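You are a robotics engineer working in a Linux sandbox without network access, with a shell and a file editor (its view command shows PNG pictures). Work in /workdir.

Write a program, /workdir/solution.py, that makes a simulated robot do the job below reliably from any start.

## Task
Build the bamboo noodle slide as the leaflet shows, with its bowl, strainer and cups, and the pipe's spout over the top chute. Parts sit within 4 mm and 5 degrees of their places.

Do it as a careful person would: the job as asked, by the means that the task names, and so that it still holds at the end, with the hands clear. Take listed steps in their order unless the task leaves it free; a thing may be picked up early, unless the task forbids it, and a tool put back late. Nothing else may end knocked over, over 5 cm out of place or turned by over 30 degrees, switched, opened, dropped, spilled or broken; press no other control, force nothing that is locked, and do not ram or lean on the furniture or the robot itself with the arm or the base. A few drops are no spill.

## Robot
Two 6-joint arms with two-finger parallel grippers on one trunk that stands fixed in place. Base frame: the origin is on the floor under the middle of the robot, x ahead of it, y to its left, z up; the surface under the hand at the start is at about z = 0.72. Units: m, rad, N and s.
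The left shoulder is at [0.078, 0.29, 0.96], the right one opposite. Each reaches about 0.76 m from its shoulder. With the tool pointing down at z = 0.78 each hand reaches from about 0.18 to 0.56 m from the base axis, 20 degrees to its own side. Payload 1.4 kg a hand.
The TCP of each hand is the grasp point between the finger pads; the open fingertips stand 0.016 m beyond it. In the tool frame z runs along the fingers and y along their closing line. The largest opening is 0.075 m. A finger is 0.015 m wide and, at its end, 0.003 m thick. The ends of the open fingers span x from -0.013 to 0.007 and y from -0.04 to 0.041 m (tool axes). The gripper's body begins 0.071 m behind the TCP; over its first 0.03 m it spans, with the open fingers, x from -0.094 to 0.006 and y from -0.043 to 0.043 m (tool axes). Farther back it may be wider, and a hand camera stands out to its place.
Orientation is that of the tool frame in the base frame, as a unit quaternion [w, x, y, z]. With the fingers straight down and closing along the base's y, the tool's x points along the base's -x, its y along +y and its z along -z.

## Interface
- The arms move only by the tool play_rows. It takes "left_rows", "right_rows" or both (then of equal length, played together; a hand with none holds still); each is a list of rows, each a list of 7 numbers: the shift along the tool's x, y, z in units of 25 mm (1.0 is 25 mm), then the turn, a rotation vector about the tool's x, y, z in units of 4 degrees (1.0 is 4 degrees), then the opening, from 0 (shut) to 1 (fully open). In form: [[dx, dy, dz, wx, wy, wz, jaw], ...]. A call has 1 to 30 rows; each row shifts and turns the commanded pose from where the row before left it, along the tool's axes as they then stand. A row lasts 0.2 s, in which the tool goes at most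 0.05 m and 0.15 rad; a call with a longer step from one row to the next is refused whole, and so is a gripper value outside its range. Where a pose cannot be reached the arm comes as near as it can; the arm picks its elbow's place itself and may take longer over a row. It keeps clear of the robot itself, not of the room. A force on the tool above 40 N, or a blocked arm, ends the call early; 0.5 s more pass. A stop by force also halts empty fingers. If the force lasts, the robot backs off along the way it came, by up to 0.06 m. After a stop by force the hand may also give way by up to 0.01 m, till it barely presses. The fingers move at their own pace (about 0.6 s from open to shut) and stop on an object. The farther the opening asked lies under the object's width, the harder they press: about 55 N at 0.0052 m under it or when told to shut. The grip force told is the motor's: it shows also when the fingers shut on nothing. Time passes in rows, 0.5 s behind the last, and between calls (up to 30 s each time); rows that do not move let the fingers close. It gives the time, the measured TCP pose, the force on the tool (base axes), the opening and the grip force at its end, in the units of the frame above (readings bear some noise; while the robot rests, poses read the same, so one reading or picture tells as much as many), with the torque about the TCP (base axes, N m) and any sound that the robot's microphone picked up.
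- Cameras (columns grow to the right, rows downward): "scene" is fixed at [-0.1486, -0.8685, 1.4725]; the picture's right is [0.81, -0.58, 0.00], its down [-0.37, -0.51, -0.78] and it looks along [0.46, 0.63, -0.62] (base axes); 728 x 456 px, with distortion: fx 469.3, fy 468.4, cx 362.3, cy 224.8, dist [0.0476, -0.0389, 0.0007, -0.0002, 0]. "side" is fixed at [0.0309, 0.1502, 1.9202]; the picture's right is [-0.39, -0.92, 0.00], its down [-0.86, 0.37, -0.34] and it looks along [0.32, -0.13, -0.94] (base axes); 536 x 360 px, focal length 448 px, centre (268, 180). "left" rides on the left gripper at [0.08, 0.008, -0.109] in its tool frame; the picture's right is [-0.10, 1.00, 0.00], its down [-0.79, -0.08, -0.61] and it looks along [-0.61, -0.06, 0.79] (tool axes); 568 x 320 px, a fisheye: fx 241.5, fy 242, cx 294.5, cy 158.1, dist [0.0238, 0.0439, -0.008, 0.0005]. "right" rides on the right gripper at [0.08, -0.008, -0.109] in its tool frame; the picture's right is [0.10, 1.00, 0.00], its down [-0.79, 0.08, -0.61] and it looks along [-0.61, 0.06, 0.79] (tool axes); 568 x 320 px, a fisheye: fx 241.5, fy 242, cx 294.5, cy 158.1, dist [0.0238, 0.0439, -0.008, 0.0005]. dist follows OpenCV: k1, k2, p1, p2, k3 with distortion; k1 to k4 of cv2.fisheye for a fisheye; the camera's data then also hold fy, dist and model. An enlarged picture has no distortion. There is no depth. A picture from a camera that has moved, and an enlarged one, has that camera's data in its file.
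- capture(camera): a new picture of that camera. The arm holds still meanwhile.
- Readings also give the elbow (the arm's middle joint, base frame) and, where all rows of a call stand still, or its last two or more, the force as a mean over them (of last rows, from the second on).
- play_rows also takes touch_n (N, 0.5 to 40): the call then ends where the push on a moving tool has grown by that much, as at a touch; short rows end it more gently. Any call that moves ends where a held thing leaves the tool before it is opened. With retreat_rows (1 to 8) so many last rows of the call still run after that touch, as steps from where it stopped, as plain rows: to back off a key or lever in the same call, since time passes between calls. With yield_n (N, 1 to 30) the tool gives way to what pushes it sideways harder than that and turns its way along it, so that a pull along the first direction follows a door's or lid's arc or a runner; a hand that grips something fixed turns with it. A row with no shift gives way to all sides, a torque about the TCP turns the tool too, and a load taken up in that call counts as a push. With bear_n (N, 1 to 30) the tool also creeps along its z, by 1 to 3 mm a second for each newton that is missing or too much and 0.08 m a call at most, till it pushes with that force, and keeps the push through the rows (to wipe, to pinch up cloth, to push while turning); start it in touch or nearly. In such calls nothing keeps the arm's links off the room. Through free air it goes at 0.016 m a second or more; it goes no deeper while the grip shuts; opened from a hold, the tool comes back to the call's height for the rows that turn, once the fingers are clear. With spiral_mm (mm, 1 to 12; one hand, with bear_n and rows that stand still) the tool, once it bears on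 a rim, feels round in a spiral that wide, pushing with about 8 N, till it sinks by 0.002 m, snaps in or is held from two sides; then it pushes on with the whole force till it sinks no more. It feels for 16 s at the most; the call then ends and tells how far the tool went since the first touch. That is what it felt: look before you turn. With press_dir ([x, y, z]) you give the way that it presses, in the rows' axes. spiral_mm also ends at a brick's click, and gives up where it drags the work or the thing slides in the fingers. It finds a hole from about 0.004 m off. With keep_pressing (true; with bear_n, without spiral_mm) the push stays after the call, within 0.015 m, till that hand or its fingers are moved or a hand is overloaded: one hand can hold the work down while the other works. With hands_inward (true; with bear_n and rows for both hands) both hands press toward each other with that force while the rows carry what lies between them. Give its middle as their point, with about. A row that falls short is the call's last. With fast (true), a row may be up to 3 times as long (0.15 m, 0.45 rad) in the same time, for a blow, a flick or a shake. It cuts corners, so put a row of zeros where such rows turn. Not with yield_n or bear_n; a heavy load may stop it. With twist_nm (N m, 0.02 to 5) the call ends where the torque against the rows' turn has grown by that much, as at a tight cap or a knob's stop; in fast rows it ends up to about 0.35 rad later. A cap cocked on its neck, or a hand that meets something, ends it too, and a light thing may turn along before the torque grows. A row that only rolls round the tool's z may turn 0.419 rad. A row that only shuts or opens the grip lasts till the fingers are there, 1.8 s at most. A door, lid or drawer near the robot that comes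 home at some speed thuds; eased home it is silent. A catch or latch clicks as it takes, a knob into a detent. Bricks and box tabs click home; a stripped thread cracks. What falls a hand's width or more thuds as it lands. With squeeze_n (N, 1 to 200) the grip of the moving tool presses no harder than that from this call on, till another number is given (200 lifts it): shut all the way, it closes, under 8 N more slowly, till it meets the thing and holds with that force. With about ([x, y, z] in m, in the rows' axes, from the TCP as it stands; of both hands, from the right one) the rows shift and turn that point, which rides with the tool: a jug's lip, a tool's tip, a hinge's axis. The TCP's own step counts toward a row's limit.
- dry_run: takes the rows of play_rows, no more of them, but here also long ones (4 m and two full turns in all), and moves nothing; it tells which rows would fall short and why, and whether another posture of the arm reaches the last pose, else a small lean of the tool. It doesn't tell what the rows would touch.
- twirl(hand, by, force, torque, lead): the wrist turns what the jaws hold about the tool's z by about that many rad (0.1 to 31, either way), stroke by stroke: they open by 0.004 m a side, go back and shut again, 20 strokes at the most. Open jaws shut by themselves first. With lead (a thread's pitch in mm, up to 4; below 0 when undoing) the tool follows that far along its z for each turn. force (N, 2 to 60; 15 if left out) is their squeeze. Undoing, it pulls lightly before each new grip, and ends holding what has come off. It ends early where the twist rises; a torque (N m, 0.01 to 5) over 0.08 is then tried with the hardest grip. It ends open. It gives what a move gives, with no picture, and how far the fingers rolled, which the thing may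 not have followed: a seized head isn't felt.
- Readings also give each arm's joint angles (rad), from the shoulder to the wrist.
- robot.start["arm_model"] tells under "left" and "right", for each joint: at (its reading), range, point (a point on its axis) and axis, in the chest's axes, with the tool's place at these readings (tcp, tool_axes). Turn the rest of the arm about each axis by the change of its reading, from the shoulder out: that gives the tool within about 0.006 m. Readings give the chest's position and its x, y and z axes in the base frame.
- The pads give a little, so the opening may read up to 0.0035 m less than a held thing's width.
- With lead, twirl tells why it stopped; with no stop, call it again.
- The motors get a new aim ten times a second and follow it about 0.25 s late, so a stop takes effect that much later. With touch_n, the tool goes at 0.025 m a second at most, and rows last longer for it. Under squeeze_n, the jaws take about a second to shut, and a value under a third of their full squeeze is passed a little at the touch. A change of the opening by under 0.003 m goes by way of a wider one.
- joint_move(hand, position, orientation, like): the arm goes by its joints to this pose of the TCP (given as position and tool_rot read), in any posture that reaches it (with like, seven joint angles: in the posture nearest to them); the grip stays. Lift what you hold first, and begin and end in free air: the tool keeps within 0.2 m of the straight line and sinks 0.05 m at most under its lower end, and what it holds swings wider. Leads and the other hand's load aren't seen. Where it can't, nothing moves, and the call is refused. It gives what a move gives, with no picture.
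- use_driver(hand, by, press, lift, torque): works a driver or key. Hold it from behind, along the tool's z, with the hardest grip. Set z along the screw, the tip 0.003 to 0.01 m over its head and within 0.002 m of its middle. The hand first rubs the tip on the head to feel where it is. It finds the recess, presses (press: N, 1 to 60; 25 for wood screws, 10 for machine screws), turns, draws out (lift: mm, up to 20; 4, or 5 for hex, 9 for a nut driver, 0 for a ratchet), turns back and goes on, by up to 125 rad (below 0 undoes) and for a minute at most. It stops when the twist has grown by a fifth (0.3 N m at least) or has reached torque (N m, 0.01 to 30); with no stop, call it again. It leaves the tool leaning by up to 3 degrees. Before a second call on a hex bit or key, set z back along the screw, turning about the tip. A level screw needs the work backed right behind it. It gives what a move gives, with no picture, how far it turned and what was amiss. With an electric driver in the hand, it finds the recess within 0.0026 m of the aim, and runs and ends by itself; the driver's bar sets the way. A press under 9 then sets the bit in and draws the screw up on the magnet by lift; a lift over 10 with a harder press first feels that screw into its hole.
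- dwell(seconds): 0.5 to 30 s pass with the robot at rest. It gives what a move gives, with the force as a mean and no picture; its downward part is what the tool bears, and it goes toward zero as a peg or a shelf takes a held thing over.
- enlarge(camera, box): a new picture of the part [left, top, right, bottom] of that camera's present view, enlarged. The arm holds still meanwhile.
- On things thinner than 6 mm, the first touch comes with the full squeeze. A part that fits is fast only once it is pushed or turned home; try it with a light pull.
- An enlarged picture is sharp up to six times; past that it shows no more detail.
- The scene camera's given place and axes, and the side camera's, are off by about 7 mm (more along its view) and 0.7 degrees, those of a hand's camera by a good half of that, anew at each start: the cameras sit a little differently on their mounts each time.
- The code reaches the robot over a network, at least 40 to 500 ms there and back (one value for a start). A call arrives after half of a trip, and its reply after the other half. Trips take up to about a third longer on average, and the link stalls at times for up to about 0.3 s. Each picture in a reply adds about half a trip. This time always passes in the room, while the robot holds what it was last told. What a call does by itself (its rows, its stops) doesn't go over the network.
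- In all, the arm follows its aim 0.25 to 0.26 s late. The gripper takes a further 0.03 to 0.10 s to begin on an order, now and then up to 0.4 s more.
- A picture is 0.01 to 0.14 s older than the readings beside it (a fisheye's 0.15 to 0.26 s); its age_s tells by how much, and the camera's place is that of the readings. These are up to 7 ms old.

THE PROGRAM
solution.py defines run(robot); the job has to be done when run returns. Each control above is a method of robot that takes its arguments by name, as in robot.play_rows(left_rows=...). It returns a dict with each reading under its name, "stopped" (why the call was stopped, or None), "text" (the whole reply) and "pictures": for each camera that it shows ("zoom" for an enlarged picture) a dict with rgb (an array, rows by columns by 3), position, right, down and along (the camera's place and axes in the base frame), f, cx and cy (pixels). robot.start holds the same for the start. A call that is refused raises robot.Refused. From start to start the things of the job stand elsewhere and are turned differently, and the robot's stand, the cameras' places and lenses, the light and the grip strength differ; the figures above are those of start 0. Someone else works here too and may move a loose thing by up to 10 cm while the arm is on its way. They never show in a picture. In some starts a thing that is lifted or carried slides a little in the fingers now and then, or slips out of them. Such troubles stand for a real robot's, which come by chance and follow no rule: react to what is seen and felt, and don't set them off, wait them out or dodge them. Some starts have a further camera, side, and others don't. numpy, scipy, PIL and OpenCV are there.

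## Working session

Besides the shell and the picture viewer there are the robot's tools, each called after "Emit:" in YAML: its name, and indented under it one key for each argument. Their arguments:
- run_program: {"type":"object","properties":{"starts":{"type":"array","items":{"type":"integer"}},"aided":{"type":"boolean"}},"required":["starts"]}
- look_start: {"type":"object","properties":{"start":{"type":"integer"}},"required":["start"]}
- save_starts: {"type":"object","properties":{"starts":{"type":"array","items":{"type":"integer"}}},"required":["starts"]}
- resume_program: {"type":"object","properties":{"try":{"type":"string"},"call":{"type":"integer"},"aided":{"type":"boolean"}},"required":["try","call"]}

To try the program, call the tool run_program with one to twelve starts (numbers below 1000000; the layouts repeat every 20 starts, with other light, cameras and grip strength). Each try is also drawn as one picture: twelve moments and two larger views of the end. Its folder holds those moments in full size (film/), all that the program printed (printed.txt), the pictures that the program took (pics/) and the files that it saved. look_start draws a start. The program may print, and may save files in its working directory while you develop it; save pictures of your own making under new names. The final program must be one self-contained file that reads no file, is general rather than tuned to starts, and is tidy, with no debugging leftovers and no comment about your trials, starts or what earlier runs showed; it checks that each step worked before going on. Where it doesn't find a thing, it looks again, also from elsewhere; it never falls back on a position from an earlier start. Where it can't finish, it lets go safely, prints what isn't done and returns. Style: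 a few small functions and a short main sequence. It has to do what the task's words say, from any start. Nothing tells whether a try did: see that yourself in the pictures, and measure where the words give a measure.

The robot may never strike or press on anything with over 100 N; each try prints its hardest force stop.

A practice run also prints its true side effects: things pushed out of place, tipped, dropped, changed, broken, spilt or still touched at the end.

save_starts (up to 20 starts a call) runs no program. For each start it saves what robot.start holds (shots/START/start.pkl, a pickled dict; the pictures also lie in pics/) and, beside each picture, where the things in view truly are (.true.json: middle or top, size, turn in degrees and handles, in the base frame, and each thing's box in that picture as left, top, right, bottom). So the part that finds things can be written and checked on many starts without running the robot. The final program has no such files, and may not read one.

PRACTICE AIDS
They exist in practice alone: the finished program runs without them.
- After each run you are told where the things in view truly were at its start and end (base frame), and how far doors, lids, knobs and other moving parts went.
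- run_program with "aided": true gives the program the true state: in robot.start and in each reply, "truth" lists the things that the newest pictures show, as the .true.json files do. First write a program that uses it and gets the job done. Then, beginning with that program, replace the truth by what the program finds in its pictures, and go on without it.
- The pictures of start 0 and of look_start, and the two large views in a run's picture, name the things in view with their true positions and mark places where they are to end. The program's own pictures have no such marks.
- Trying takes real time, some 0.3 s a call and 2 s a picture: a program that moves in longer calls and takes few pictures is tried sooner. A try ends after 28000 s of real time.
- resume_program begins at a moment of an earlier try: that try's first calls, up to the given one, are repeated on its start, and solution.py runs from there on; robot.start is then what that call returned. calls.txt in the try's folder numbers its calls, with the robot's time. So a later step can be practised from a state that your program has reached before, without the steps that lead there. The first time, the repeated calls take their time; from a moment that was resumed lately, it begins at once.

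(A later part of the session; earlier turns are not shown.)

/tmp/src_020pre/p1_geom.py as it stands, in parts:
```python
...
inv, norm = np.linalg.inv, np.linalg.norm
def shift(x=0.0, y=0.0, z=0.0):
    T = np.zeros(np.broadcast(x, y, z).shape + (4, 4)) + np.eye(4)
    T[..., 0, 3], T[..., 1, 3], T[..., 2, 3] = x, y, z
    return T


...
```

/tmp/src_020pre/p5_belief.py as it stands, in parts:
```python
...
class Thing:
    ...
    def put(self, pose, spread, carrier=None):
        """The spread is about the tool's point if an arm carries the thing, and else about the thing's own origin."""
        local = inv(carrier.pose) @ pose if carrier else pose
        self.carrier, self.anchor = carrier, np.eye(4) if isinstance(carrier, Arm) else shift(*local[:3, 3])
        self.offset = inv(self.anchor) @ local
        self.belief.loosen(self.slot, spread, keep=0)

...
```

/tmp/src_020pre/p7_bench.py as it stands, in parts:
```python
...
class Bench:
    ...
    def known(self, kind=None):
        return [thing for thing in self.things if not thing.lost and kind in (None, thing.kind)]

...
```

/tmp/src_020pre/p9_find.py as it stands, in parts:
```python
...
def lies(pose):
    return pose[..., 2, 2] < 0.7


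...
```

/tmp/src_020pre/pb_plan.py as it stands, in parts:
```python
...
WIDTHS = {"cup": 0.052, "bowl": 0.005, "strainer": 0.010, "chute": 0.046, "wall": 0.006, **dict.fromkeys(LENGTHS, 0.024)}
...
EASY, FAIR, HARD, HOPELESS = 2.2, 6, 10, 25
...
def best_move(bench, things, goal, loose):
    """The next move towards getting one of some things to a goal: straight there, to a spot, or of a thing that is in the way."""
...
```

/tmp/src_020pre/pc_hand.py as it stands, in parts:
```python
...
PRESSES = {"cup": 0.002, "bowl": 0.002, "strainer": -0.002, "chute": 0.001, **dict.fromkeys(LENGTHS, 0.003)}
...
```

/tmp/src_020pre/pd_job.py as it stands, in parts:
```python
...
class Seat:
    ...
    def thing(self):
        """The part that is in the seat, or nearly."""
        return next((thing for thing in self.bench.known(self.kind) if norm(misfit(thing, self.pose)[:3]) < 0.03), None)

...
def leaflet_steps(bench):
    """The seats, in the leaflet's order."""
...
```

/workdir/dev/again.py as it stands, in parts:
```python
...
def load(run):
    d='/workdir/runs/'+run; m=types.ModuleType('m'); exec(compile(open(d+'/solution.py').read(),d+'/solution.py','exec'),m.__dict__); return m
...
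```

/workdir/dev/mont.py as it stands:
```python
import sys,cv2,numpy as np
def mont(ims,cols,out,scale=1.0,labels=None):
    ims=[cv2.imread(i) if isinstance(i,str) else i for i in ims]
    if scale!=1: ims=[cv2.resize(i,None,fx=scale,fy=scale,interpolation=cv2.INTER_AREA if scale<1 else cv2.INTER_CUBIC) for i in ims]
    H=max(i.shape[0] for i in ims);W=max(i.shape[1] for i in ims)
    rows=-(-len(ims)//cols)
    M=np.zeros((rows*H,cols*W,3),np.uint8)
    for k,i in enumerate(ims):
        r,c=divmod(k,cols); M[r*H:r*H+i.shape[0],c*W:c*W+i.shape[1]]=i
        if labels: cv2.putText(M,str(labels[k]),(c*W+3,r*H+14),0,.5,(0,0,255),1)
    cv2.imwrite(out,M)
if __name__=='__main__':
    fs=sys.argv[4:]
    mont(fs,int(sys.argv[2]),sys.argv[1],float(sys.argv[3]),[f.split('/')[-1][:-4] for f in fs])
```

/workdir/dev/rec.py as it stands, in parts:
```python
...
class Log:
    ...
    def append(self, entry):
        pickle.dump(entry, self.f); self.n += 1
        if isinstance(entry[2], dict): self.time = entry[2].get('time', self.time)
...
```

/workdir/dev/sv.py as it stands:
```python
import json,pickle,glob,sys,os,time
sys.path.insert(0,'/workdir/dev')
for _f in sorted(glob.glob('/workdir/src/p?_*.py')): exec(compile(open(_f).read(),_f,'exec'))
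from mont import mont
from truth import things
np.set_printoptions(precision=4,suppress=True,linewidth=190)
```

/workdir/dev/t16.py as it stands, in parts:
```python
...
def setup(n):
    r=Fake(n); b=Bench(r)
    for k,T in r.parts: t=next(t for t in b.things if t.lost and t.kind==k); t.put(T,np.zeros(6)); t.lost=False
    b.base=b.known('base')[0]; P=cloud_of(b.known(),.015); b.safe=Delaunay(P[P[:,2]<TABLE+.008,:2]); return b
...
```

```bash
cd /workdir; grep -v " see " runs/020_start407/notes.txt | cut -c1-150 | awk '$1>=214 && $1<=640' | grep -v "slid\|gap\|at grasp" | head -130
```

```text
214 436s SETBACK forced drop
221 441s stock chute 0.284
223 441s sighted chute [0.509 0.193 0.736] 0.156 0.696
223 441s sought 0 chute [0.509 0.193 0.736]
223 441s fallen 8.08 [0.509 0.193 0.736] 0.156
223 441s move chute left 8.08 wall [-19.0 20.0 43.3 | 147.1 -3.9 -27.2] False
235 471s in hand chute 3 57 0.45 0.44 0.4 0.41 0.24 0.521
239 482s in hand chute 3 5 0.8 0.79 0.74 0.71 0.34 0.8
242 488s set chute [-1.5 1.6 0.6 | -0.1 0.3 -0.2] [-8.8  4.5  2.1]
245 492s released chute [-0.7 0.8 1.1 | -0.2 0.5 -0.6]
249 492s stock chute 0.17
251 492s closer chute 0.142
251 492s stock yellow 0.4
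256 499s stock chute 0.161
258 499s closer chute 0.175
260 499s sighted chute [ 0.389 -0.83   0.736] 0.156 0.285
261 499s sighted chute [ 0.503 -0.8    0.72 ] 1 0.111
261 499s sought 1 chute True
284 564s stock chute 0.181
286 564s closer chute 0.163
286 564s stock yellow 0.399
286 564s sought 2 chute True
308 641s stock chute 0.173
310 641s closer chute 0.177
310 641s sought 3 chute True
310 641s fallen 6.83 [0.561 0.192 0.721] 1
310 641s move chute left 6.83 chute [-31.2 0.9 40.0 | -168.1 -1.6 43.8] False
321 688s in hand chute 3 5 0.8 0.79 0.73 0.59 0.31 0.801
325 693s in hand chute 3 5 0.69 0.69 0.67 0.38 0.34 0.695
328 700s set chute [-1.8 0.4 -0.3 | 0.1 0.2 0.3] [ 0.  -1.8  2.5]
331 704s released chute [0.1 0.3 -0.6 | -0.4 0.0 0.1]
335 704s stock chute 0.166
337 704s closer chute 0.194
342 711s stock chute 0.185
344 711s closer chute 0.186
345 711s sighted chute [ 0.378 -0.801  0.72 ] 1 0.199
347 711s sighted chute [ 0.396 -0.833  0.736] 0.156 0.267
347 711s sought 1 chute True
370 777s stock chute 0.176
372 777s closer chute 0.2
372 777s sought 2 chute True
395 852s stock chute 0.175
397 852s closer chute 0.202
397 852s sought 3 chute True
397 852s fallen 3.22 [0.423 0.128 0.72 ] 1
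397 852s move chute right 3.22 chute [28.3 0.1 38.8 | -172.7 -0.3 46.2] True
408 900s in hand chute 3 5 0.8 0.8 0.77 0.42 0.41 0.8
413 908s in hand chute 3 5 0.68 0.66 0.62 0.64 0.4 0.675
415 912s ran up chute [-0.0 -2.0 20.2 | -0.5 -0.5 0.1] [0. 0.]
417 916s ran up chute [0.3 -1.4 18.2 | -0.5 -0.6 -0.0] [0.003 0.812]
418 918s lowered chute [0.2 -0.3 2.1 | -0.5 -0.1 -0.2] [0.1 1.  0.5]
419 920s pressed chute [-0.2 0.4 -0.2 | -0.1 0.0 -0.2] [6.  0.8 2.9]
420 920s seen down chute [-0.4 -0.1 -0.4 | -0.3 -0.1 -0.1]
423 924s released chute [0.3 0.0 -0.1 | -0.0 -0.3 -0.2]
427 924s fallen 21.2 [ 0.513 -0.117  0.783] 1
427 924s move chute right 21.2 chute [26.1 2.8 33.3 | -160.3 -1.5 23.5] False
440 968s in hand chute 3 5 0.79 0.79 0.66 0.41 0.39 0.791
444 975s in hand chute 3 5 0.81 0.81 0.77 0.41 0.35 0.81
447 981s set chute [-0.6 -1.6 1.3 | -0.1 0.0 0.2] [-1.7 -3.3  4.2]
450 985s released chute [-0.1 -0.8 0.6 | 0.6 0.1 0.2]
454 985s stock chute 0.22
456 985s closer chute 0.139
461 993s stock chute 0.194
463 993s closer chute 0.23
464 993s sighted chute [ 0.45  -0.831  0.736] 0.156 0.256
465 993s sighted chute [ 0.384 -0.822  0.72 ] 1 0.102
466 993s sighted chute [ 0.387 -0.831  0.736] 0.156 0.3
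467 993s sighted chute [ 0.518 -0.835  0.736] 0.156 0.126
468 993s sighted chute [ 0.384 -0.824  0.72 ] 1 0.253
468 993s sought 1 chute True
490 1057s stock chute 0.179
492 1057s closer chute 0.181
492 1057s sought 2 chute True
515 1144s stock chute 0.175
517 1144s closer chute 0.214
517 1144s sought 3 chute True
517 1144s fallen 1.85 [0.421 0.131 0.721] 1
517 1144s move chute right 1.85 chute [12.9 0.6 37.2 | -171.4 -0.9 39.3] True
528 1190s in hand chute 3 5 0.77 0.77 0.72 0.35 0.1 0.77
533 1198s in hand chute 3 5 0.66 0.66 0.62 0.63 0.39 0.662
535 1202s ran up chute [0.4 -2.6 18.8 | -0.6 -0.5 0.2] [0. 0.]
537 1205s ran up chute [-0.5 -0.5 19.2 | -0.3 -0.4 0.2] [-0.2  1. ]
538 1208s lowered chute [-0.7 -0.2 3.2 | -0.2 -0.3 0.2] [1.4 0.6 1.4]
539 1209s pressed chute [-1.1 0.9 1.5 | 0.2 -0.2 0.2] [4.1 0.7 1.4]
540 1209s seen down chute [-0.2 -1.2 -0.0 | -0.2 -0.3 0.1]
543 1214s released chute [0.4 -0.8 0.4 | 0.2 -0.2 -0.1]
547 1214s fallen 20.5 [ 0.513 -0.118  0.783] 1
547 1214s move chute right 20.5 chute [-10.5 1.6 39.9 | -163.9 2.9 -6.6] False
560 1260s in hand chute 3 5 0.72 0.74 0.7 0.43 0.4 0.738
564 1265s in hand chute 3 5 0.72 0.76 0.67 0.57 0.43 0.764
567 1272s set chute [0.0 -2.1 0.7 | -0.3 -0.3 0.1] [-0.1 -0.3  4.4]
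570 1276s released chute [0.4 -0.8 0.0 | 0.8 -0.3 0.3]
574 1276s stock chute 0.158
576 1276s closer chute 0.174
581 1282s stock chute 0.16
583 1282s closer chute 0.14
584 1282s sighted chute [ 0.462 -0.833  0.736] 0.156 0.217
585 1282s sighted chute [ 0.456 -0.832  0.736] 0.156 0.292
585 1282s sought 1 chute True
607 1349s stock chute 0.166
609 1349s closer chute 0.191
609 1349s sought 2 chute True
631 1433s stock chute 0.17
633 1433s closer chute 0.146
633 1433s sought 3 chute True
633 1433s fallen 1.92 [ 0.395 -0.17   0.72 ] 1
633 1433s move chute right 1.92 chute [14.7 0.2 38.7 | 0.2 -162.4 -2.5] True
```

```bash
cd /workdir; grep -v " see " runs/020_start408/notes.txt | cut -c1-150 | awk '$1<=545' | grep -v "slid\|gap\|at grasp\|sighted.*nan" | awk '$1>=24' | head -175
```

```text
25 59s sought 2 chute [0.53  0.382 0.72 ]
25 59s sought 2 chute [0.593 0.233 0.72 ]
25 59s sought 2 chute [0.462 0.16  0.72 ]
25 59s sought 2 strainer [ 0.317 -0.32   0.72 ]
25 59s sought 2 yellow [ 0.56  -0.431  0.734]
25 59s sought 2 yellow [ 0.567 -0.373  0.734]
25 59s sought 2 blue [ 0.625 -0.379  0.734]
25 59s sought 2 blue [ 0.619 -0.435  0.734]
25 59s sought 2 holder [ 0.592 -0.402  0.72 ]
25 59s sought 2 leaflet [ 0.739 -0.072  0.72 ]
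27 59s sought 2 pipe [ 0.552 -0.512  0.72 ]
27 59s sought 2 bowl [ 0.346 -0.524  0.72 ]
27 59s sought 2 red [ 0.359 -0.23   0.72 ]
27 59s sought 2 red True
27 59s sought 2 cup [ 0.341 -0.057  0.72 ]
27 59s sought 2 cup [0.374 0.07  0.72 ]
49 169s sought 3 red True
49 169s move red right 2.08 red [1.0 3.3 41.9 | 95.3 -130.0 18.6] True
58 204s in hand red 1 5 0.59 0.59 0.42 0.29 0.34 0.592
64 214s in hand red 3 5 0.61 0.62 0.53 0.33 0.26 0.621
66 218s ran up red [-0.5 -0.2 27.0 | 0.1 -0.1 -0.0] [0. 0.]
67 220s lowered red [-0.4 -0.2 9.3 | 0.3 -0.0 0.0] [-0.9 -0.5  1.8]
68 222s pressed red [-0.8 0.8 -0.3 | 0.3 -0.0 -0.0] [-6.5 -2.   1.5]
69 222s seen down red [0.1 0.2 0.0 | 0.6 -0.7 -0.0]
72 226s released red [-0.4 -0.1 0.0 | -0.2 -0.0 0.0]
76 226s sought 0 red True
81 239s sought 1 red True
103 293s sought 2 red True
126 364s sought 3 red True
126 364s SETBACK no hand can bring a red post
130 364s sought 0 red True
134 364s sought 1 red True
156 444s sought 2 red [ 0.672 -0.432  0.734]
156 444s move blue right 2.72 blue [-8.6 1.9 118.6 | 11.2 101.1 -9.1] False
167 486s in hand blue 3 5 0.76 0.78 0.58 0.57 0.34 0.777
172 497s in hand blue 3 5 0.7 0.7 0.45 0.46 0.42 0.704
175 503s set blue [-0.9 -1.1 0.1 | -0.4 0.2 -0.0] [-2.4 -3.7  2.2]
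178 507s released blue [-0.2 -0.5 0.5 | -0.2 0.3 -0.0]
182 507s stock red 0.387
182 507s move blue right 1.88 blue [-3.6 3.6 112.8 | 48.2 116.3 -25.7] False
191 539s in hand blue 1 5 0.73 0.73 0.61 0.14 0.19 0.731
195 545s in hand blue 3 5 0.76 0.76 0.72 0.34 0.22 0.764
198 551s set blue [-1.4 -2.1 1.1 | -0.2 0.3 0.0] [-0.9  1.   2.4]
201 554s released blue [-1.2 -0.2 0.6 | 0.5 -0.5 0.0]
205 554s move red right 3.74 red [-5.3 6.6 42.4 | 58.1 120.6 -26.3] True
214 573s in hand red 1 5 0.65 0.66 0.61 0.09 0.01 0.662
220 582s in hand red 3 5 0.59 0.58 0.52 0.17 0.14 0.591
222 585s ran up red [-0.9 1.9 28.5 | 0.2 0.0 -0.0] [0. 0.]
224 588s ran up red [0.3 0.8 23.4 | 0.3 0.0 0.0] [ 0.351 -0.768]
225 591s lowered red [-0.1 0.6 10.1 | 0.5 0.2 0.0] [ 1.  -1.2  2.6]
226 593s pressed red [-0.1 0.9 0.1 | 0.4 0.1 0.0] [-0.9 -0.2  3.3]
227 593s seen down red [0.0 0.6 -0.8 | 0.4 0.2 0.0]
230 597s released red [-0.2 0.6 -0.5 | 0.6 0.8 0.0]
234 597s move chute left 3.63 wall [-92.2 -20.8 51.5 | 9.4 157.2 36.5] True
246 625s in hand chute 3 5 0.7 0.76 0.5 0.56 0.46 0.755
247 630s DROP [0.594 0.265 0.764] 0.65
248 632s SETBACK forced drop
257 637s sighted chute [0.587 0.245 0.72 ] 1 0.916
257 637s sought 0 chute [0.587 0.245 0.72 ]
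257 637s fallen 4.48 [0.587 0.245 0.72 ] 1
257 637s move chute left 4.48 chute [-56.6 0.0 46.5 | 0.2 147.7 0.6] True
268 660s in hand chute 3 5 0.72 0.73 0.68 0.5 0.33 0.733
273 668s in hand chute 3 5 0.7 0.66 0.61 0.46 0.45 0.699
275 672s ran up chute [-0.7 -1.4 17.0 | -0.0 0.5 -0.0] [0. 0.]
276 674s lowered chute [0.9 0.6 2.6 | 0.2 0.3 -0.1] [ 1.  -0.7  2. ]
277 676s pressed chute [2.3 1.0 2.2 | 0.5 -0.2 -0.1] [ 8.8 -5.3 -1.4]
278 676s seen down chute [0.7 -0.6 0.4 | 0.1 -0.0 -0.3]
281 680s released chute [0.1 -0.7 -0.3 | -0.0 -0.6 -0.4]
285 680s move yellow right 2.02 yellow [-3.7 1.2 70.9 | 19.9 129.1 -9.2] True
297 703s in hand yellow 3 5 0.78 0.78 0.73 0.48 0.48 0.781
302 709s in hand yellow 3 5 0.72 0.72 0.64 0.23 0.19 0.725
304 713s ran up yellow [1.0 1.4 26.6 | 0.2 -0.2 -0.0] [0. 0.]
305 715s lowered yellow [-0.1 0.8 13.4 | 0.4 0.0 0.0] [-0.9 -0.4  4. ]
306 722s stirred yellow [0.3 -1.3 7.8 | -0.5 -0.1 -0.0] [-6.7  1.4  0.2]
307 724s pressed yellow [0.3 0.9 0.2 | 0.1 -0.2 -0.0] [0.7 0.  4.2]
308 724s seen down yellow [0.6 0.1 -0.4 | -0.1 -0.3 -0.0]
311 728s released yellow [-0.1 0.2 -0.7 | -0.2 0.0 0.0]
315 728s move yellow right 3.07 yellow [-3.2 3.3 89.8 | 52.4 123.3 -23.4] True
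324 747s in hand yellow 1 5 0.71 0.71 0.63 0.05 0.28 0.71
329 754s in hand yellow 3 5 0.6 0.61 0.43 0.21 0.27 0.607
331 757s ran up yellow [0.6 -0.0 25.8 | 0.1 -0.2 0.0] [0. 0.]
332 760s lowered yellow [-0.8 0.5 9.1 | 0.1 0.1 -0.0] [-0.1  0.2  1.7]
333 762s pressed yellow [-0.6 0.8 -0.2 | 0.2 0.1 -0.0] [-0.8  0.8  3.2]
334 762s seen down yellow [-0.7 0.3 -0.6 | -0.1 -0.0 0.0]
337 766s SETBACK the yellow does not sit right
341 766s move chute right 2.48 wall [-14.3 20.8 44.6 | 148.6 -6.1 -38.7] True
352 793s in hand chute 3 5 0.75 0.74 0.56 0.19 0.19 0.745
353 798s DROP [0.461 0.195 0.779] -0.65
354 800s SETBACK forced drop
363 805s sighted chute [0.481 0.178 0.736] 0.156 0.638
363 805s sought 0 chute [0.481 0.178 0.736]
363 805s fallen 32.8 [0.481 0.178 0.736] 0.156
363 805s move chute left 2.86 chute [9.4 -1.5 36.1 | 155.2 -5.1 -68.9] True
375 846s in hand chute 3 5 0.87 0.86 0.81 0.8 0.37 0.872
376 850s DROP [0.544 0.407 0.767] -0.65
377 852s SETBACK forced drop
384 857s stock cup 0.38
386 857s sighted chute [0.533 0.39  0.72 ] 1 0.957
386 857s sought 0 chute [0.533 0.39  0.72 ]
386 857s fallen 3.78 [0.533 0.39  0.72 ] 1
386 857s move chute left 3.78 chute [11.0 -0.6 39.9 | 157.4 -3.6 -72.4] True
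397 880s in hand chute 3 5 0.87 0.87 0.8 0.8 0.37 0.866
402 888s in hand chute 3 5 0.75 0.76 0.72 0.72 0.42 0.763
406 892s ran up chute [0.8 1.5 18.0 | -0.1 -0.6 -0.0] [0. 0.]
407 894s lowered chute [-0.4 -1.7 4.9 | -0.2 -0.2 0.2] [-1.2  0.3  2.3]
408 896s pressed chute [-3.1 -2.3 5.3 | -0.5 0.8 0.1] [ 8.7 -8.3 -1.6]
411 896s seen down chute [-1.8 -1.3 4.4 | -0.1 -0.3 0.1]
416 900s SETBACK the chute does not sit right
420 900s move chute right 2.02 chute [-21.5 -0.9 41.4 | -1.7 -154.0 12.4] True
432 927s in hand chute 3 5 0.72 0.71 0.63 0.41 0.4 0.719
437 931s in hand chute 3 5 0.75 0.76 0.71 0.44 0.38 0.756
439 934s ran up chute [0.9 0.1 21.1 | 0.0 -0.1 0.0] [0. 0.]
440 937s lowered chute [0.6 0.6 2.8 | 0.2 -0.1 0.0] [-1.3 -0.3  1.1]
441 938s pressed chute [0.4 -0.5 2.3 | -0.1 -0.0 0.0] [3.8 2.2 0.8]
442 938s seen down chute [1.1 -0.6 1.5 | 0.0 -0.3 0.2]
447 942s SETBACK the chute does not sit right
451 942s move chute right 3.3 chute [-21.4 -0.4 44.4 | -1.7 -153.7 11.9] True
462 963s in hand chute 3 5 0.74 0.74 0.69 0.5 0.48 0.744
467 966s in hand chute 3 5 0.74 0.74 0.6 0.39 0.33 0.741
469 970s ran up chute [0.5 0.2 18.5 | 0.3 -0.2 -0.0] [0. 0.]
470 972s lowered chute [0.1 -0.9 8.3 | -0.4 -0.1 -0.0] [3.2 3.  0.4]
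471 978s stirred chute [-0.1 3.3 2.5 | 0.9 -0.3 -0.1] [-8.3 -4.  -2. ]
472 980s pressed chute [-2.4 0.2 -0.1 | -0.1 0.4 -0.2] [4.8 3.2 0.2]
473 980s seen down chute [-1.3 0.7 -0.9 | 0.2 0.0 0.0]
476 984s released chute [-0.0 0.0 -0.2 | 0.2 -0.3 0.0]
480 984s stock chute 0.194
482 984s closer chute 0.14
487 990s stock chute 0.145
489 990s closer chute 0.131
489 990s sought 1 chute True
513 1060s stock chute 0.137
515 1060s closer chute 0.138
515 1060s sought 2 chute True
537 1141s stock chute 0.147
539 1141s closer chute 0.122
539 1141s sought 3 chute True
539 1141s SETBACK no hand can bring the chute on the red posts
543 1141s stock chute 0.15
545 1141s closer chute 0.121
```

```bash
cd /workdir/dev; cat > t72.py <<'E'
from again import *
L=pickle.load(open('/workdir/runs/'+sys.argv[1]+'/log.pkl','rb')); a,b=int(sys.argv[2]),int(sys.argv[3]); near=np.array(eval(sys.argv[5])); last=None
for i in range(a,b):
    n,k,x=L[i]
    if isinstance(x,str): continue
    tr=x['truth']['things'] if isinstance(x['truth'],dict) else x['truth']
    s=[(t['centre'],t.get('yaw'),t['tilt']) for t in tr if sys.argv[4] in t['name'] and np.linalg.norm(np.array(t['centre'])[:2]-near)<0.16]
    if s!=last and s: print(i,n,x.get('time'),s)
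    last=s or last
E
python t72.py 020_start407 125 262 chute "(0.51,-0.11)" | cut -c1-200; echo; python t72.py 020_start408 272 490 chute "(0.48,-0.12)" | cut -c1-220; sed -n 170,250p ../runs/020_start407/calls.txt | cut -c1-100 | grep -v "capture\|enlarge"
```

```text
125 joint_move 290.4 [([0.517, -0.113, 0.851], -89.0, 1)]
129 play_rows 294.6 [([0.51, -0.113, 0.831], -89.0, 1)]
130 capture None [([0.51, -0.114, 0.831], -89.0, 1)]
131 play_rows 297.3 [([0.512, -0.115, 0.815], -89.0, 1)]
132 play_rows 298.7 [([0.512, -0.115, 0.811], -89.0, 1)]
134 play_rows 300.0 [([0.511, -0.116, 0.81], -90.0, 0)]
217 play_rows 440.8 [([0.502, -0.127, 0.818], -80.0, 11)]
222 enlarge None [([0.502, -0.127, 0.818], -80.0, 10)]
224 play_rows 457.0 [([0.573, -0.13, 0.769], -118.0, 15)]

272 enlarge None [([0.489, -0.122, 0.851], -89.0, 1)]
274 play_rows 672.0 [([0.483, -0.122, 0.828], -89.0, 1)]
276 play_rows 674.3 [([0.485, -0.123, 0.814], -89.0, 1)]
277 play_rows 675.6 [([0.485, -0.124, 0.811], -89.0, 1)]
279 play_rows 676.8 [([0.485, -0.123, 0.81], -89.0, 0)]
353 play_rows 797.6 [([0.485, -0.122, 0.812], -92.0, 2)]
354 play_rows 799.7 [([0.485, -0.123, 0.812], -92.0, 3)]
357 play_rows 805.2 [([0.48, -0.13, 0.815], -88.0, 7)]
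362 enlarge None [([0.48, -0.131, 0.816], -88.0, 7)]
364 play_rows 830.1 [([0.48, -0.127, 0.815], -88.0, 7)]
398 play_rows 887.5 [([0.48, -0.127, 0.815], -88.0, 7), ([0.562, -0.14, 0.9], 122.0, 1)]
403 play_rows 891.9 [([0.48, -0.127, 0.815], -88.0, 7), ([0.56, -0.14, 0.877], 122.0, 1)]
407 play_rows 894.5 [([0.48, -0.127, 0.815], -88.0, 7), ([0.562, -0.139, 0.863], 122.0, 1)]
408 play_rows 896.0 [([0.483, -0.127, 0.815], -87.0, 5), ([0.564, -0.141, 0.863], 122.0, 1)]
410 enlarge None [([0.482, -0.127, 0.815], -87.0, 5), ([0.564, -0.141, 0.863], 122.0, 1)]
412 play_rows 897.5 [([0.48, -0.127, 0.815], -88.0, 7), ([0.562, -0.14, 0.863], 122.0, 1)]
428 play_rows 924.6 [([0.48, -0.127, 0.815], -88.0, 7), ([0.562, -0.14, 0.863], 123.0, 2)]
429 play_rows 927.4 [([0.48, -0.127, 0.815], -88.0, 7), ([0.562, -0.14, 0.904], 123.0, 2)]
433 play_rows 929.9 [([0.48, -0.127, 0.815], -88.0, 7), ([0.563, -0.141, 0.901], 122.0, 1)]
434 joint_move 930.6 [([0.48, -0.127, 0.815], -88.0, 7), ([0.562, -0.142, 0.901], 122.0, 1)]
435 capture None [([0.48, -0.127, 0.815], -88.0, 7), ([0.562, -0.142, 0.901], 121.0, 1)]
438 play_rows 934.5 [([0.48, -0.127, 0.815], -88.0, 7), ([0.561, -0.139, 0.884], 122.0, 1)]
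439 capture None [([0.48, -0.127, 0.815], -88.0, 7), ([0.561, -0.139, 0.883], 122.0, 1)]
440 play_rows 937.2 [([0.48, -0.127, 0.815], -88.0, 7), ([0.561, -0.139, 0.864], 122.0, 1)]
441 play_rows 938.5 [([0.481, -0.127, 0.815], -87.0, 6), ([0.562, -0.138, 0.864], 122.0, 1)]
443 play_rows 939.6 [([0.481, -0.127, 0.815], -88.0, 6), ([0.561, -0.139, 0.863], 122.0, 1)]
458 play_rows 960.1 [([0.48, -0.127, 0.815], -88.0, 6), ([0.562, -0.14, 0.863], 122.0, 1)]
459 play_rows 963.0 [([0.48, -0.127, 0.815], -88.0, 7), ([0.562, -0.14, 0.905], 122.0, 1)]
463 play_rows 965.2 [([0.48, -0.127, 0.815], -88.0, 7), ([0.562, -0.141, 0.902], 122.0, 1)]
468 play_rows 969.6 [([0.48, -0.127, 0.815], -88.0, 7), ([0.561, -0.139, 0.881], 122.0, 1)]
470 play_rows 971.9 [([0.48, -0.127, 0.815], -88.0, 7), ([0.562, -0.138, 0.871], 122.0, 1)]
471 play_rows 978.5 [([0.385, -0.125, 0.737], -94.0, 175), ([0.559, -0.14, 0.864], 122.0, 2)]
472 play_rows 979.9 [([0.385, -0.125, 0.737], -94.0, 175), ([0.562, -0.14, 0.861], 122.0, 0)]
474 play_rows 981.0 [([0.385, -0.125, 0.737], -94.0, 175), ([0.561, -0.138, 0.86], 122.0, 0)]
173 363.1 s joint_move
174 368.4 s play_rows
176 371.8 s play_rows
178 374.1 s play_rows
179 375.1 s play_rows
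180 378.0 s play_rows
184 384.5 s play_rows
185 385.3 s joint_move
189 389.2 s play_rows
191 392.1 s play_rows
192 398.8 s play_rows
193 401.0 s play_rows
195 402.3 s play_rows
196 405.1 s play_rows
202 415.3 s joint_move
203 418.8 s play_rows
205 422.3 s play_rows
207 424.6 s play_rows
208 425.6 s play_rows
209 428.6 s play_rows
213 433.4 s play_rows
214 435.6 s play_rows
215 436.9 s play_rows
216 437.9 s play_rows
217 440.8 s play_rows
224 457.0 s play_rows
225 457.8 s joint_move
226 461.7 s play_rows
228 464.9 s play_rows
230 467.2 s play_rows
231 468.3 s play_rows
232 471.1 s play_rows
236 481.8 s play_rows
240 485.8 s play_rows
242 488.1 s play_rows
243 489.2 s play_rows
244 492.0 s play_rows
```

```bash
cd /workdir; awk '$1>=58 && $1<=100' runs/020_start404/notes.txt | cut -c1-120 | grep " see " | awk '{print $1,$4,$5,$6,$7,$8}' | uniq | head -12; echo; grep -v " see " runs/020_start414/notes.txt | cut -c1-150 | awk '$1>=20 && $1<=156' | grep -v "gap\|at grasp\|sighted.*nan\|sought 2 [^r]" ; cd dev; cat snap.py t66.py t16.py; grep -h "move red.*False" ../runs/01[4-9]*/notes.txt | cut -c1-110
```

```text
58 left hand 0.62  
58 right hand 0.91  
58 scene base 0.70  
58 side base 0.81  
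58 left base 0.72  
58 right base 0.65  
61 right red 0.39  
63 right red 0.38  
67 right red 0.55  
67 right red 0.54  
67 right red 0.48  
67 right red 0.23  

27 62s sought 2 red [ 0.477 -0.548  0.72 ]
27 62s sought 2 red [ 0.451 -0.358  0.732]
27 62s move red right 2.07 red [-1.9 1.3 41.0 | 50.0 159.0 -6.1] True
38 137s in hand red 3 5 0.69 0.7 0.69 0.59 0.43 0.698
38 137s slid [-0.1 0.5 0.4 | -0.4 -0.5 0.1]
44 148s in hand red 3 5 0.61 0.61 0.62 0.58 0.15 0.619
44 148s slid [-0.3 -0.0 3.0 | 0.8 0.3 0.5]
46 152s ran up red [0.4 0.5 26.1 | 0.0 -0.1 -0.0] [0. 0.]
47 156s lowered red [0.5 0.4 9.5 | 0.1 -0.1 0.0] [0.6 0.5 1.7]
48 158s pressed red [0.4 0.6 -0.3 | 0.1 -0.0 0.0] [ 0.  -0.2  4.3]
49 158s seen down red [-0.2 1.3 -1.1 | 0.4 0.4 -0.0]
52 162s released red [-0.0 0.4 0.6 | 1.1 1.3 0.0]
56 162s move red right 13.8 red [-13.3 -1.5 17.0 | -5.2 91.6 5.0] False
66 209s in hand red 2 5 0.74 0.74 0.65 0.27 0.13 0.743
66 209s slid [-0.4 0.0 -0.2 | -0.2 0.2 0.4]
68 216s in hand red 1 5 0.76 0.76 0.69 0.4 0.21 0.763
68 216s slid [0.2 0.1 -0.1 | 0.1 0.1 0.0]
71 223s set red [-0.3 -0.1 0.1 | -0.0 -0.1 0.0] [1.1 1.5 3.5]
74 227s released red [-0.0 0.4 -0.2 | -0.1 -0.0 -0.0]
78 227s SETBACK no hand can bring a red post
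82 227s SETBACK no hand can bring a red post
86 227s SETBACK no hand can bring a red post
90 227s SETBACK no hand can bring a red post
94 227s SETBACK no hand can bring a red post
98 227s move red left 11.8 red [-13.6 -0.2 38.9 | -142.8 -0.8 -108.9] False
109 435s in hand red 2 5 0.74 0.76 0.69 0.41 0.26 0.756
109 435s slid [0.7 0.2 0.2 | -0.1 -0.5 0.0]
113 442s in hand red 3 5 0.8 0.81 0.72 0.54 0.07 0.81
113 442s slid [-0.8 -0.2 0.9 | -0.5 0.4 0.1]
116 450s set red [2.1 -0.7 -0.9 | -0.1 -0.1 -0.0] [-0.8  0.9  2.3]
119 454s released red [0.3 -0.3 0.1 | -0.3 -0.2 -0.0]
123 454s move red left 5.46 red [-10.4 0.3 42.8 | 1.8 117.6 -1.1] True
135 481s in hand red 3 5 0.8 0.8 0.74 0.66 0.15 0.797
135 481s slid [0.5 0.6 1.3 | 0.7 0.1 -0.7]
141 494s in hand red 3 5 0.75 0.74 0.68 0.18 0.23 0.749
141 494s slid [0.0 0.2 0.0 | 0.2 0.8 -0.1]
143 499s ran up red [2.5 1.7 31.3 | 0.7 -0.5 -0.0] [0. 0.]
145 502s ran up red [2.2 0.6 29.3 | 0.7 -0.7 -0.0] [-1.  -0.7]
146 506s lowered red [1.3 0.2 13.1 | 0.6 -0.5 0.0] [-2.5  2.3  4. ]
147 512s stirred red [-1.6 -1.9 7.1 | -0.1 0.3 0.0] [-4.4  4.   2.2]
148 514s pressed red [-1.2 -1.1 -1.5 | -0.0 0.2 -0.0] [-4.3  6.2  4.8]
149 514s seen down red [0.5 0.3 -0.1 | 0.4 -0.1 -0.0]
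152 518s released red [0.6 0.6 -0.5 | 0.5 0.2 0.0]
156 518s move chute left 1.98 chute [-7.3 1.1 38.3 | 3.7 149.4 10.2] True
"""replays runs and stores every learn(): prior state, so that it can be looked at or refitted -> /tmp/snap/RUN.pkl"""
from again import *
import os,copy
os.makedirs('/tmp/snap',exist_ok=True)
def state(m,bench):
    B=bench
    key=lambda c: None if c is None else c.hand if hasattr(c,'hand') else 'base'
    th=lambda t:dict(lost=t.lost,anchor=t.anchor,offset=getattr(t,'offset',None),carrier=key(t.carrier))
    return copy.deepcopy(dict(x=B.belief.x,P=B.belief.P.astype('f4'),things=[th(t) for t in B.things],cameras={n:th(t) for n,t in B.cameras.items()},
        arms={h:dict(held=None if a.held is None else B.things.index(a.held),**{k:getattr(a,k) for k in('origin','opening','sense','flank','reading','command','gap','told','force')}) for h,a in B.arms.items()},
        table=B.table and B.table.points,safe=B.safe and B.safe.points))
def restore(m,robot,s):
    B=m.Bench(robot); B.belief.x,B.belief.P=s['x'].copy(),s['P'].astype(float); car=lambda k:None if k is None else B.base if k=='base' else B.arms[k]
    for t,d in [*zip(B.things,s['things']),*((B.cameras[n],d) for n,d in s['cameras'].items())]: t.__dict__.update(d,carrier=car(d['carrier']))
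    for h,d in s['arms'].items(): B.arms[h].__dict__.update(d,held=None if d['held'] is None else B.things[d['held']])
    B.table,B.safe=(None if s[k] is None else m.Delaunay(s[k]) for k in('table','safe')); return B
if __name__=='__main__':
  for run in sys.argv[1:]:
    S=[]
    def patch(m,r):
        learn=m._learn
        def traced(self,name,view,things):
            s=dict(state(m,self),i=r.i,name=name,pic=next(k for k in range(r.i,-1,-1) if isinstance(r.log[k][2],dict) and any(p is view.picture for p in r.log[k][2].get('pictures',{}).values())),which=[self.things.index(t) if t in self.things else t.hand for t in things])
            out=learn(self,name,view,things); s['shares']=[out.get(t) for t in things]; s['after']=[t.pose for t in things]; S.append(s); return out
        m.Bench.learn=traced
    t=time.time()
    try: again(run,99999,patch)
    except AssertionError as e: print('diverged',e)
    pickle.dump(S,open('/tmp/snap/%s.pkl'%run,'wb')); print(run,len(S),S[-1]['i'],time.time()-t,flush=True)
# re-evaluate snapshots with the current source: t66 RUN a b
import sv, sys, pickle, numpy as np, types
from snap import restore
from again import Replay
run=sys.argv[1]; a,b=map(int,sys.argv[2:4]); sv.note=lambda *a:None
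S=pickle.load(open('/tmp/snap/%s.pkl'%run,'rb')); r=Replay('/workdir/runs/'+run,99999)
seen=set()
for s in S:
    if a<=s['i']<=b:
        key=(s['i'],s['name'],tuple(s['which']))
        if len(sys.argv)>4 and key in seen: continue
        seen.add(key)
        B=restore(sv,r,s); pic=next(iter(r.log[s['pic']][2]['pictures'].values())); ths=[B.arms[w] if isinstance(w,str) else B.things[w] for w in s['which']]
        out=B.learn(s['name'],B.view(s['name'],pic),ths)
        print(s['i'],s['name'],*('%s %s->%s'%(getattr(t,'kind','hand'),None if o is None else round(o,2),None if out.get(t) is None else round(out.get(t),2)) for t,o in zip(ths,s['shares'])))
from fake import *
def note(*a): pass
def setup(n):
    r=Fake(n); b=Bench(r)
    for k,T in r.parts: t=next(t for t in b.things if t.lost and t.kind==k); t.put(T,np.zeros(6)); t.lost=False
    b.base=b.known('base')[0]; P=cloud_of(b.known(),.015); b.safe=Delaunay(P[P[:,2]<TABLE+.008,:2]); return b
if __name__=='__main__':
  for n in map(int,sys.argv[1:]):
    b=setup(n); seats=leaflet_steps(b); out=[]; t=time.time()
    for s in seats:
        for _ in range(7):
            placed=[o.thing for o in seats]; loose=[th for th in b.known() if th.kind in WIDTHS and th not in placed]; ths=[th for th in loose if th.kind==s.kind]; t0=time.time()
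            m=best_move(b,ths,shift(z=max(-2*PRESSES[s.kind],0))@s.pose,loose)
            if m.cost>HOPELESS: out.append('%s:FAIL%.0f'%(s.kind,m.cost)); m=Move(0,None,ths[0],None,None,None); break
            out.append('%s:%s%.1f%s%s'%(m.hold[:3],m.arm.hand[0],m.cost,'' if m.goal is None else '>' if m.goal[2,2]>.5 else '_','(%.0fs)'%(time.time()-t0) if time.time()-t0>5 else ''))
            if m.goal is None: break
            m.thing.put(m.goal,np.zeros(6))
        m.thing.put(s.pose,np.zeros(6))
    print(n,'%.0fs'%(time.time()-t),*out,flush=True)
218 613s move red right 14.6 [-13.7 -0.0 35.4 | -143.7 -0.1 -108.3] False
256 752s move red right 11 [-13.6 -0.0 38.6 | -143.7 -0.0 -108.3] False
154 325s move red right 17.8 [-13.3 2.0 30.4 | 5.1 69.9 -7.3] False
174 349s move red right 12.8 red [-13.3 3.3 25.4 | 8.9 73.7 -11.8] False
515 1406s move red right 16 red [-12.7 -2.3 6.6 | -98.4 -8.7 -140.5] False
590 1613s move red right 11.8 red [-14.0 0.0 15.9 | 125.6 -0.0 128.9] False
229 419s move red right 11 red [-13.8 -0.3 21.7 | -139.6 -1.8 -112.2] False
```

```bash
cd /workdir/dev; export OMP_NUM_THREADS=1; cat > t73.py <<'E'
from t16 import *
for n in map(int,sys.argv[2:]):
  for seed in range(int(sys.argv[1])):
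    b=setup(n); b.dice=np.random.default_rng(seed); seats=leaflet_steps(b); out=[]; t=time.time()
    for s in seats[:6]:
        if s is not seats[5]:
            th=next(th for th in b.known(s.kind) if th not in [o.thing for o in seats] and not lies(th.pose)); th.put(s.pose,np.zeros(6)); continue
        for _ in range(7):
            placed=[o.thing for o in seats]; loose=[th for th in b.known() if th.kind in WIDTHS and th not in placed]; ths=[th for th in loose if th.kind==s.kind]; t0=time.time()
            m=best_move(b,ths,shift(z=max(-2*PRESSES[s.kind],0))@s.pose,loose)
            if m.cost>HOPELESS: out.append('%s:FAIL%.0f(%.0fs)'%(s.kind,m.cost,time.time()-t0)); continue
            out.append('%s:%s%.1f%s%s%s'%(m.hold[:3],m.arm.hand[0],m.cost,'' if m.goal is None else '>' if m.goal[2,2]>.5 else '_','' if m.goal is None else m.goal[:2,3].round(2),'(%.0fs)'%(time.time()-t0)))
            if m.goal is None: break
            m.thing.put(m.goal,np.zeros(6))
    print(n,'%.0fs'%(time.time()-t),*out,flush=True)
E
(timeout 200 python t73.py 3 4 > /tmp/a4.txt 2>&1 &) ; timeout 200 python t73.py 3 14; cat /tmp/a4.txt
```

```text
14 85s red:r16.0_[ 0.36 -0.05](47s) red:l8.7(39s)
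14 55s red:r16.6_[ 0.39 -0.49](45s) red:r5.8(10s)
14 54s red:r12.2_[ 0.35 -0.14](41s) red:r4.0(13s)
4 12s red:r4.3(12s)
4 14s red:r4.3(14s)
4 14s red:r4.0(14s)
```

```bash
cd /workdir/dev; export OMP_NUM_THREADS=1; cat > t74.py <<'E'
from again import *
L=pickle.load(open('/workdir/runs/020_start404/log.pkl','rb'))
ims=[]
for i in (61,63):
    p=next(iter(L[i][2]['pictures'].values())); ims.append(cv2.resize(p['rgb'][:,:,::-1],None,fx=1.4,fy=1.4))
cv2.imwrite('/workdir/v/a.png',np.hstack(ims))
E
python t74.py
```

```text
(no output)
```

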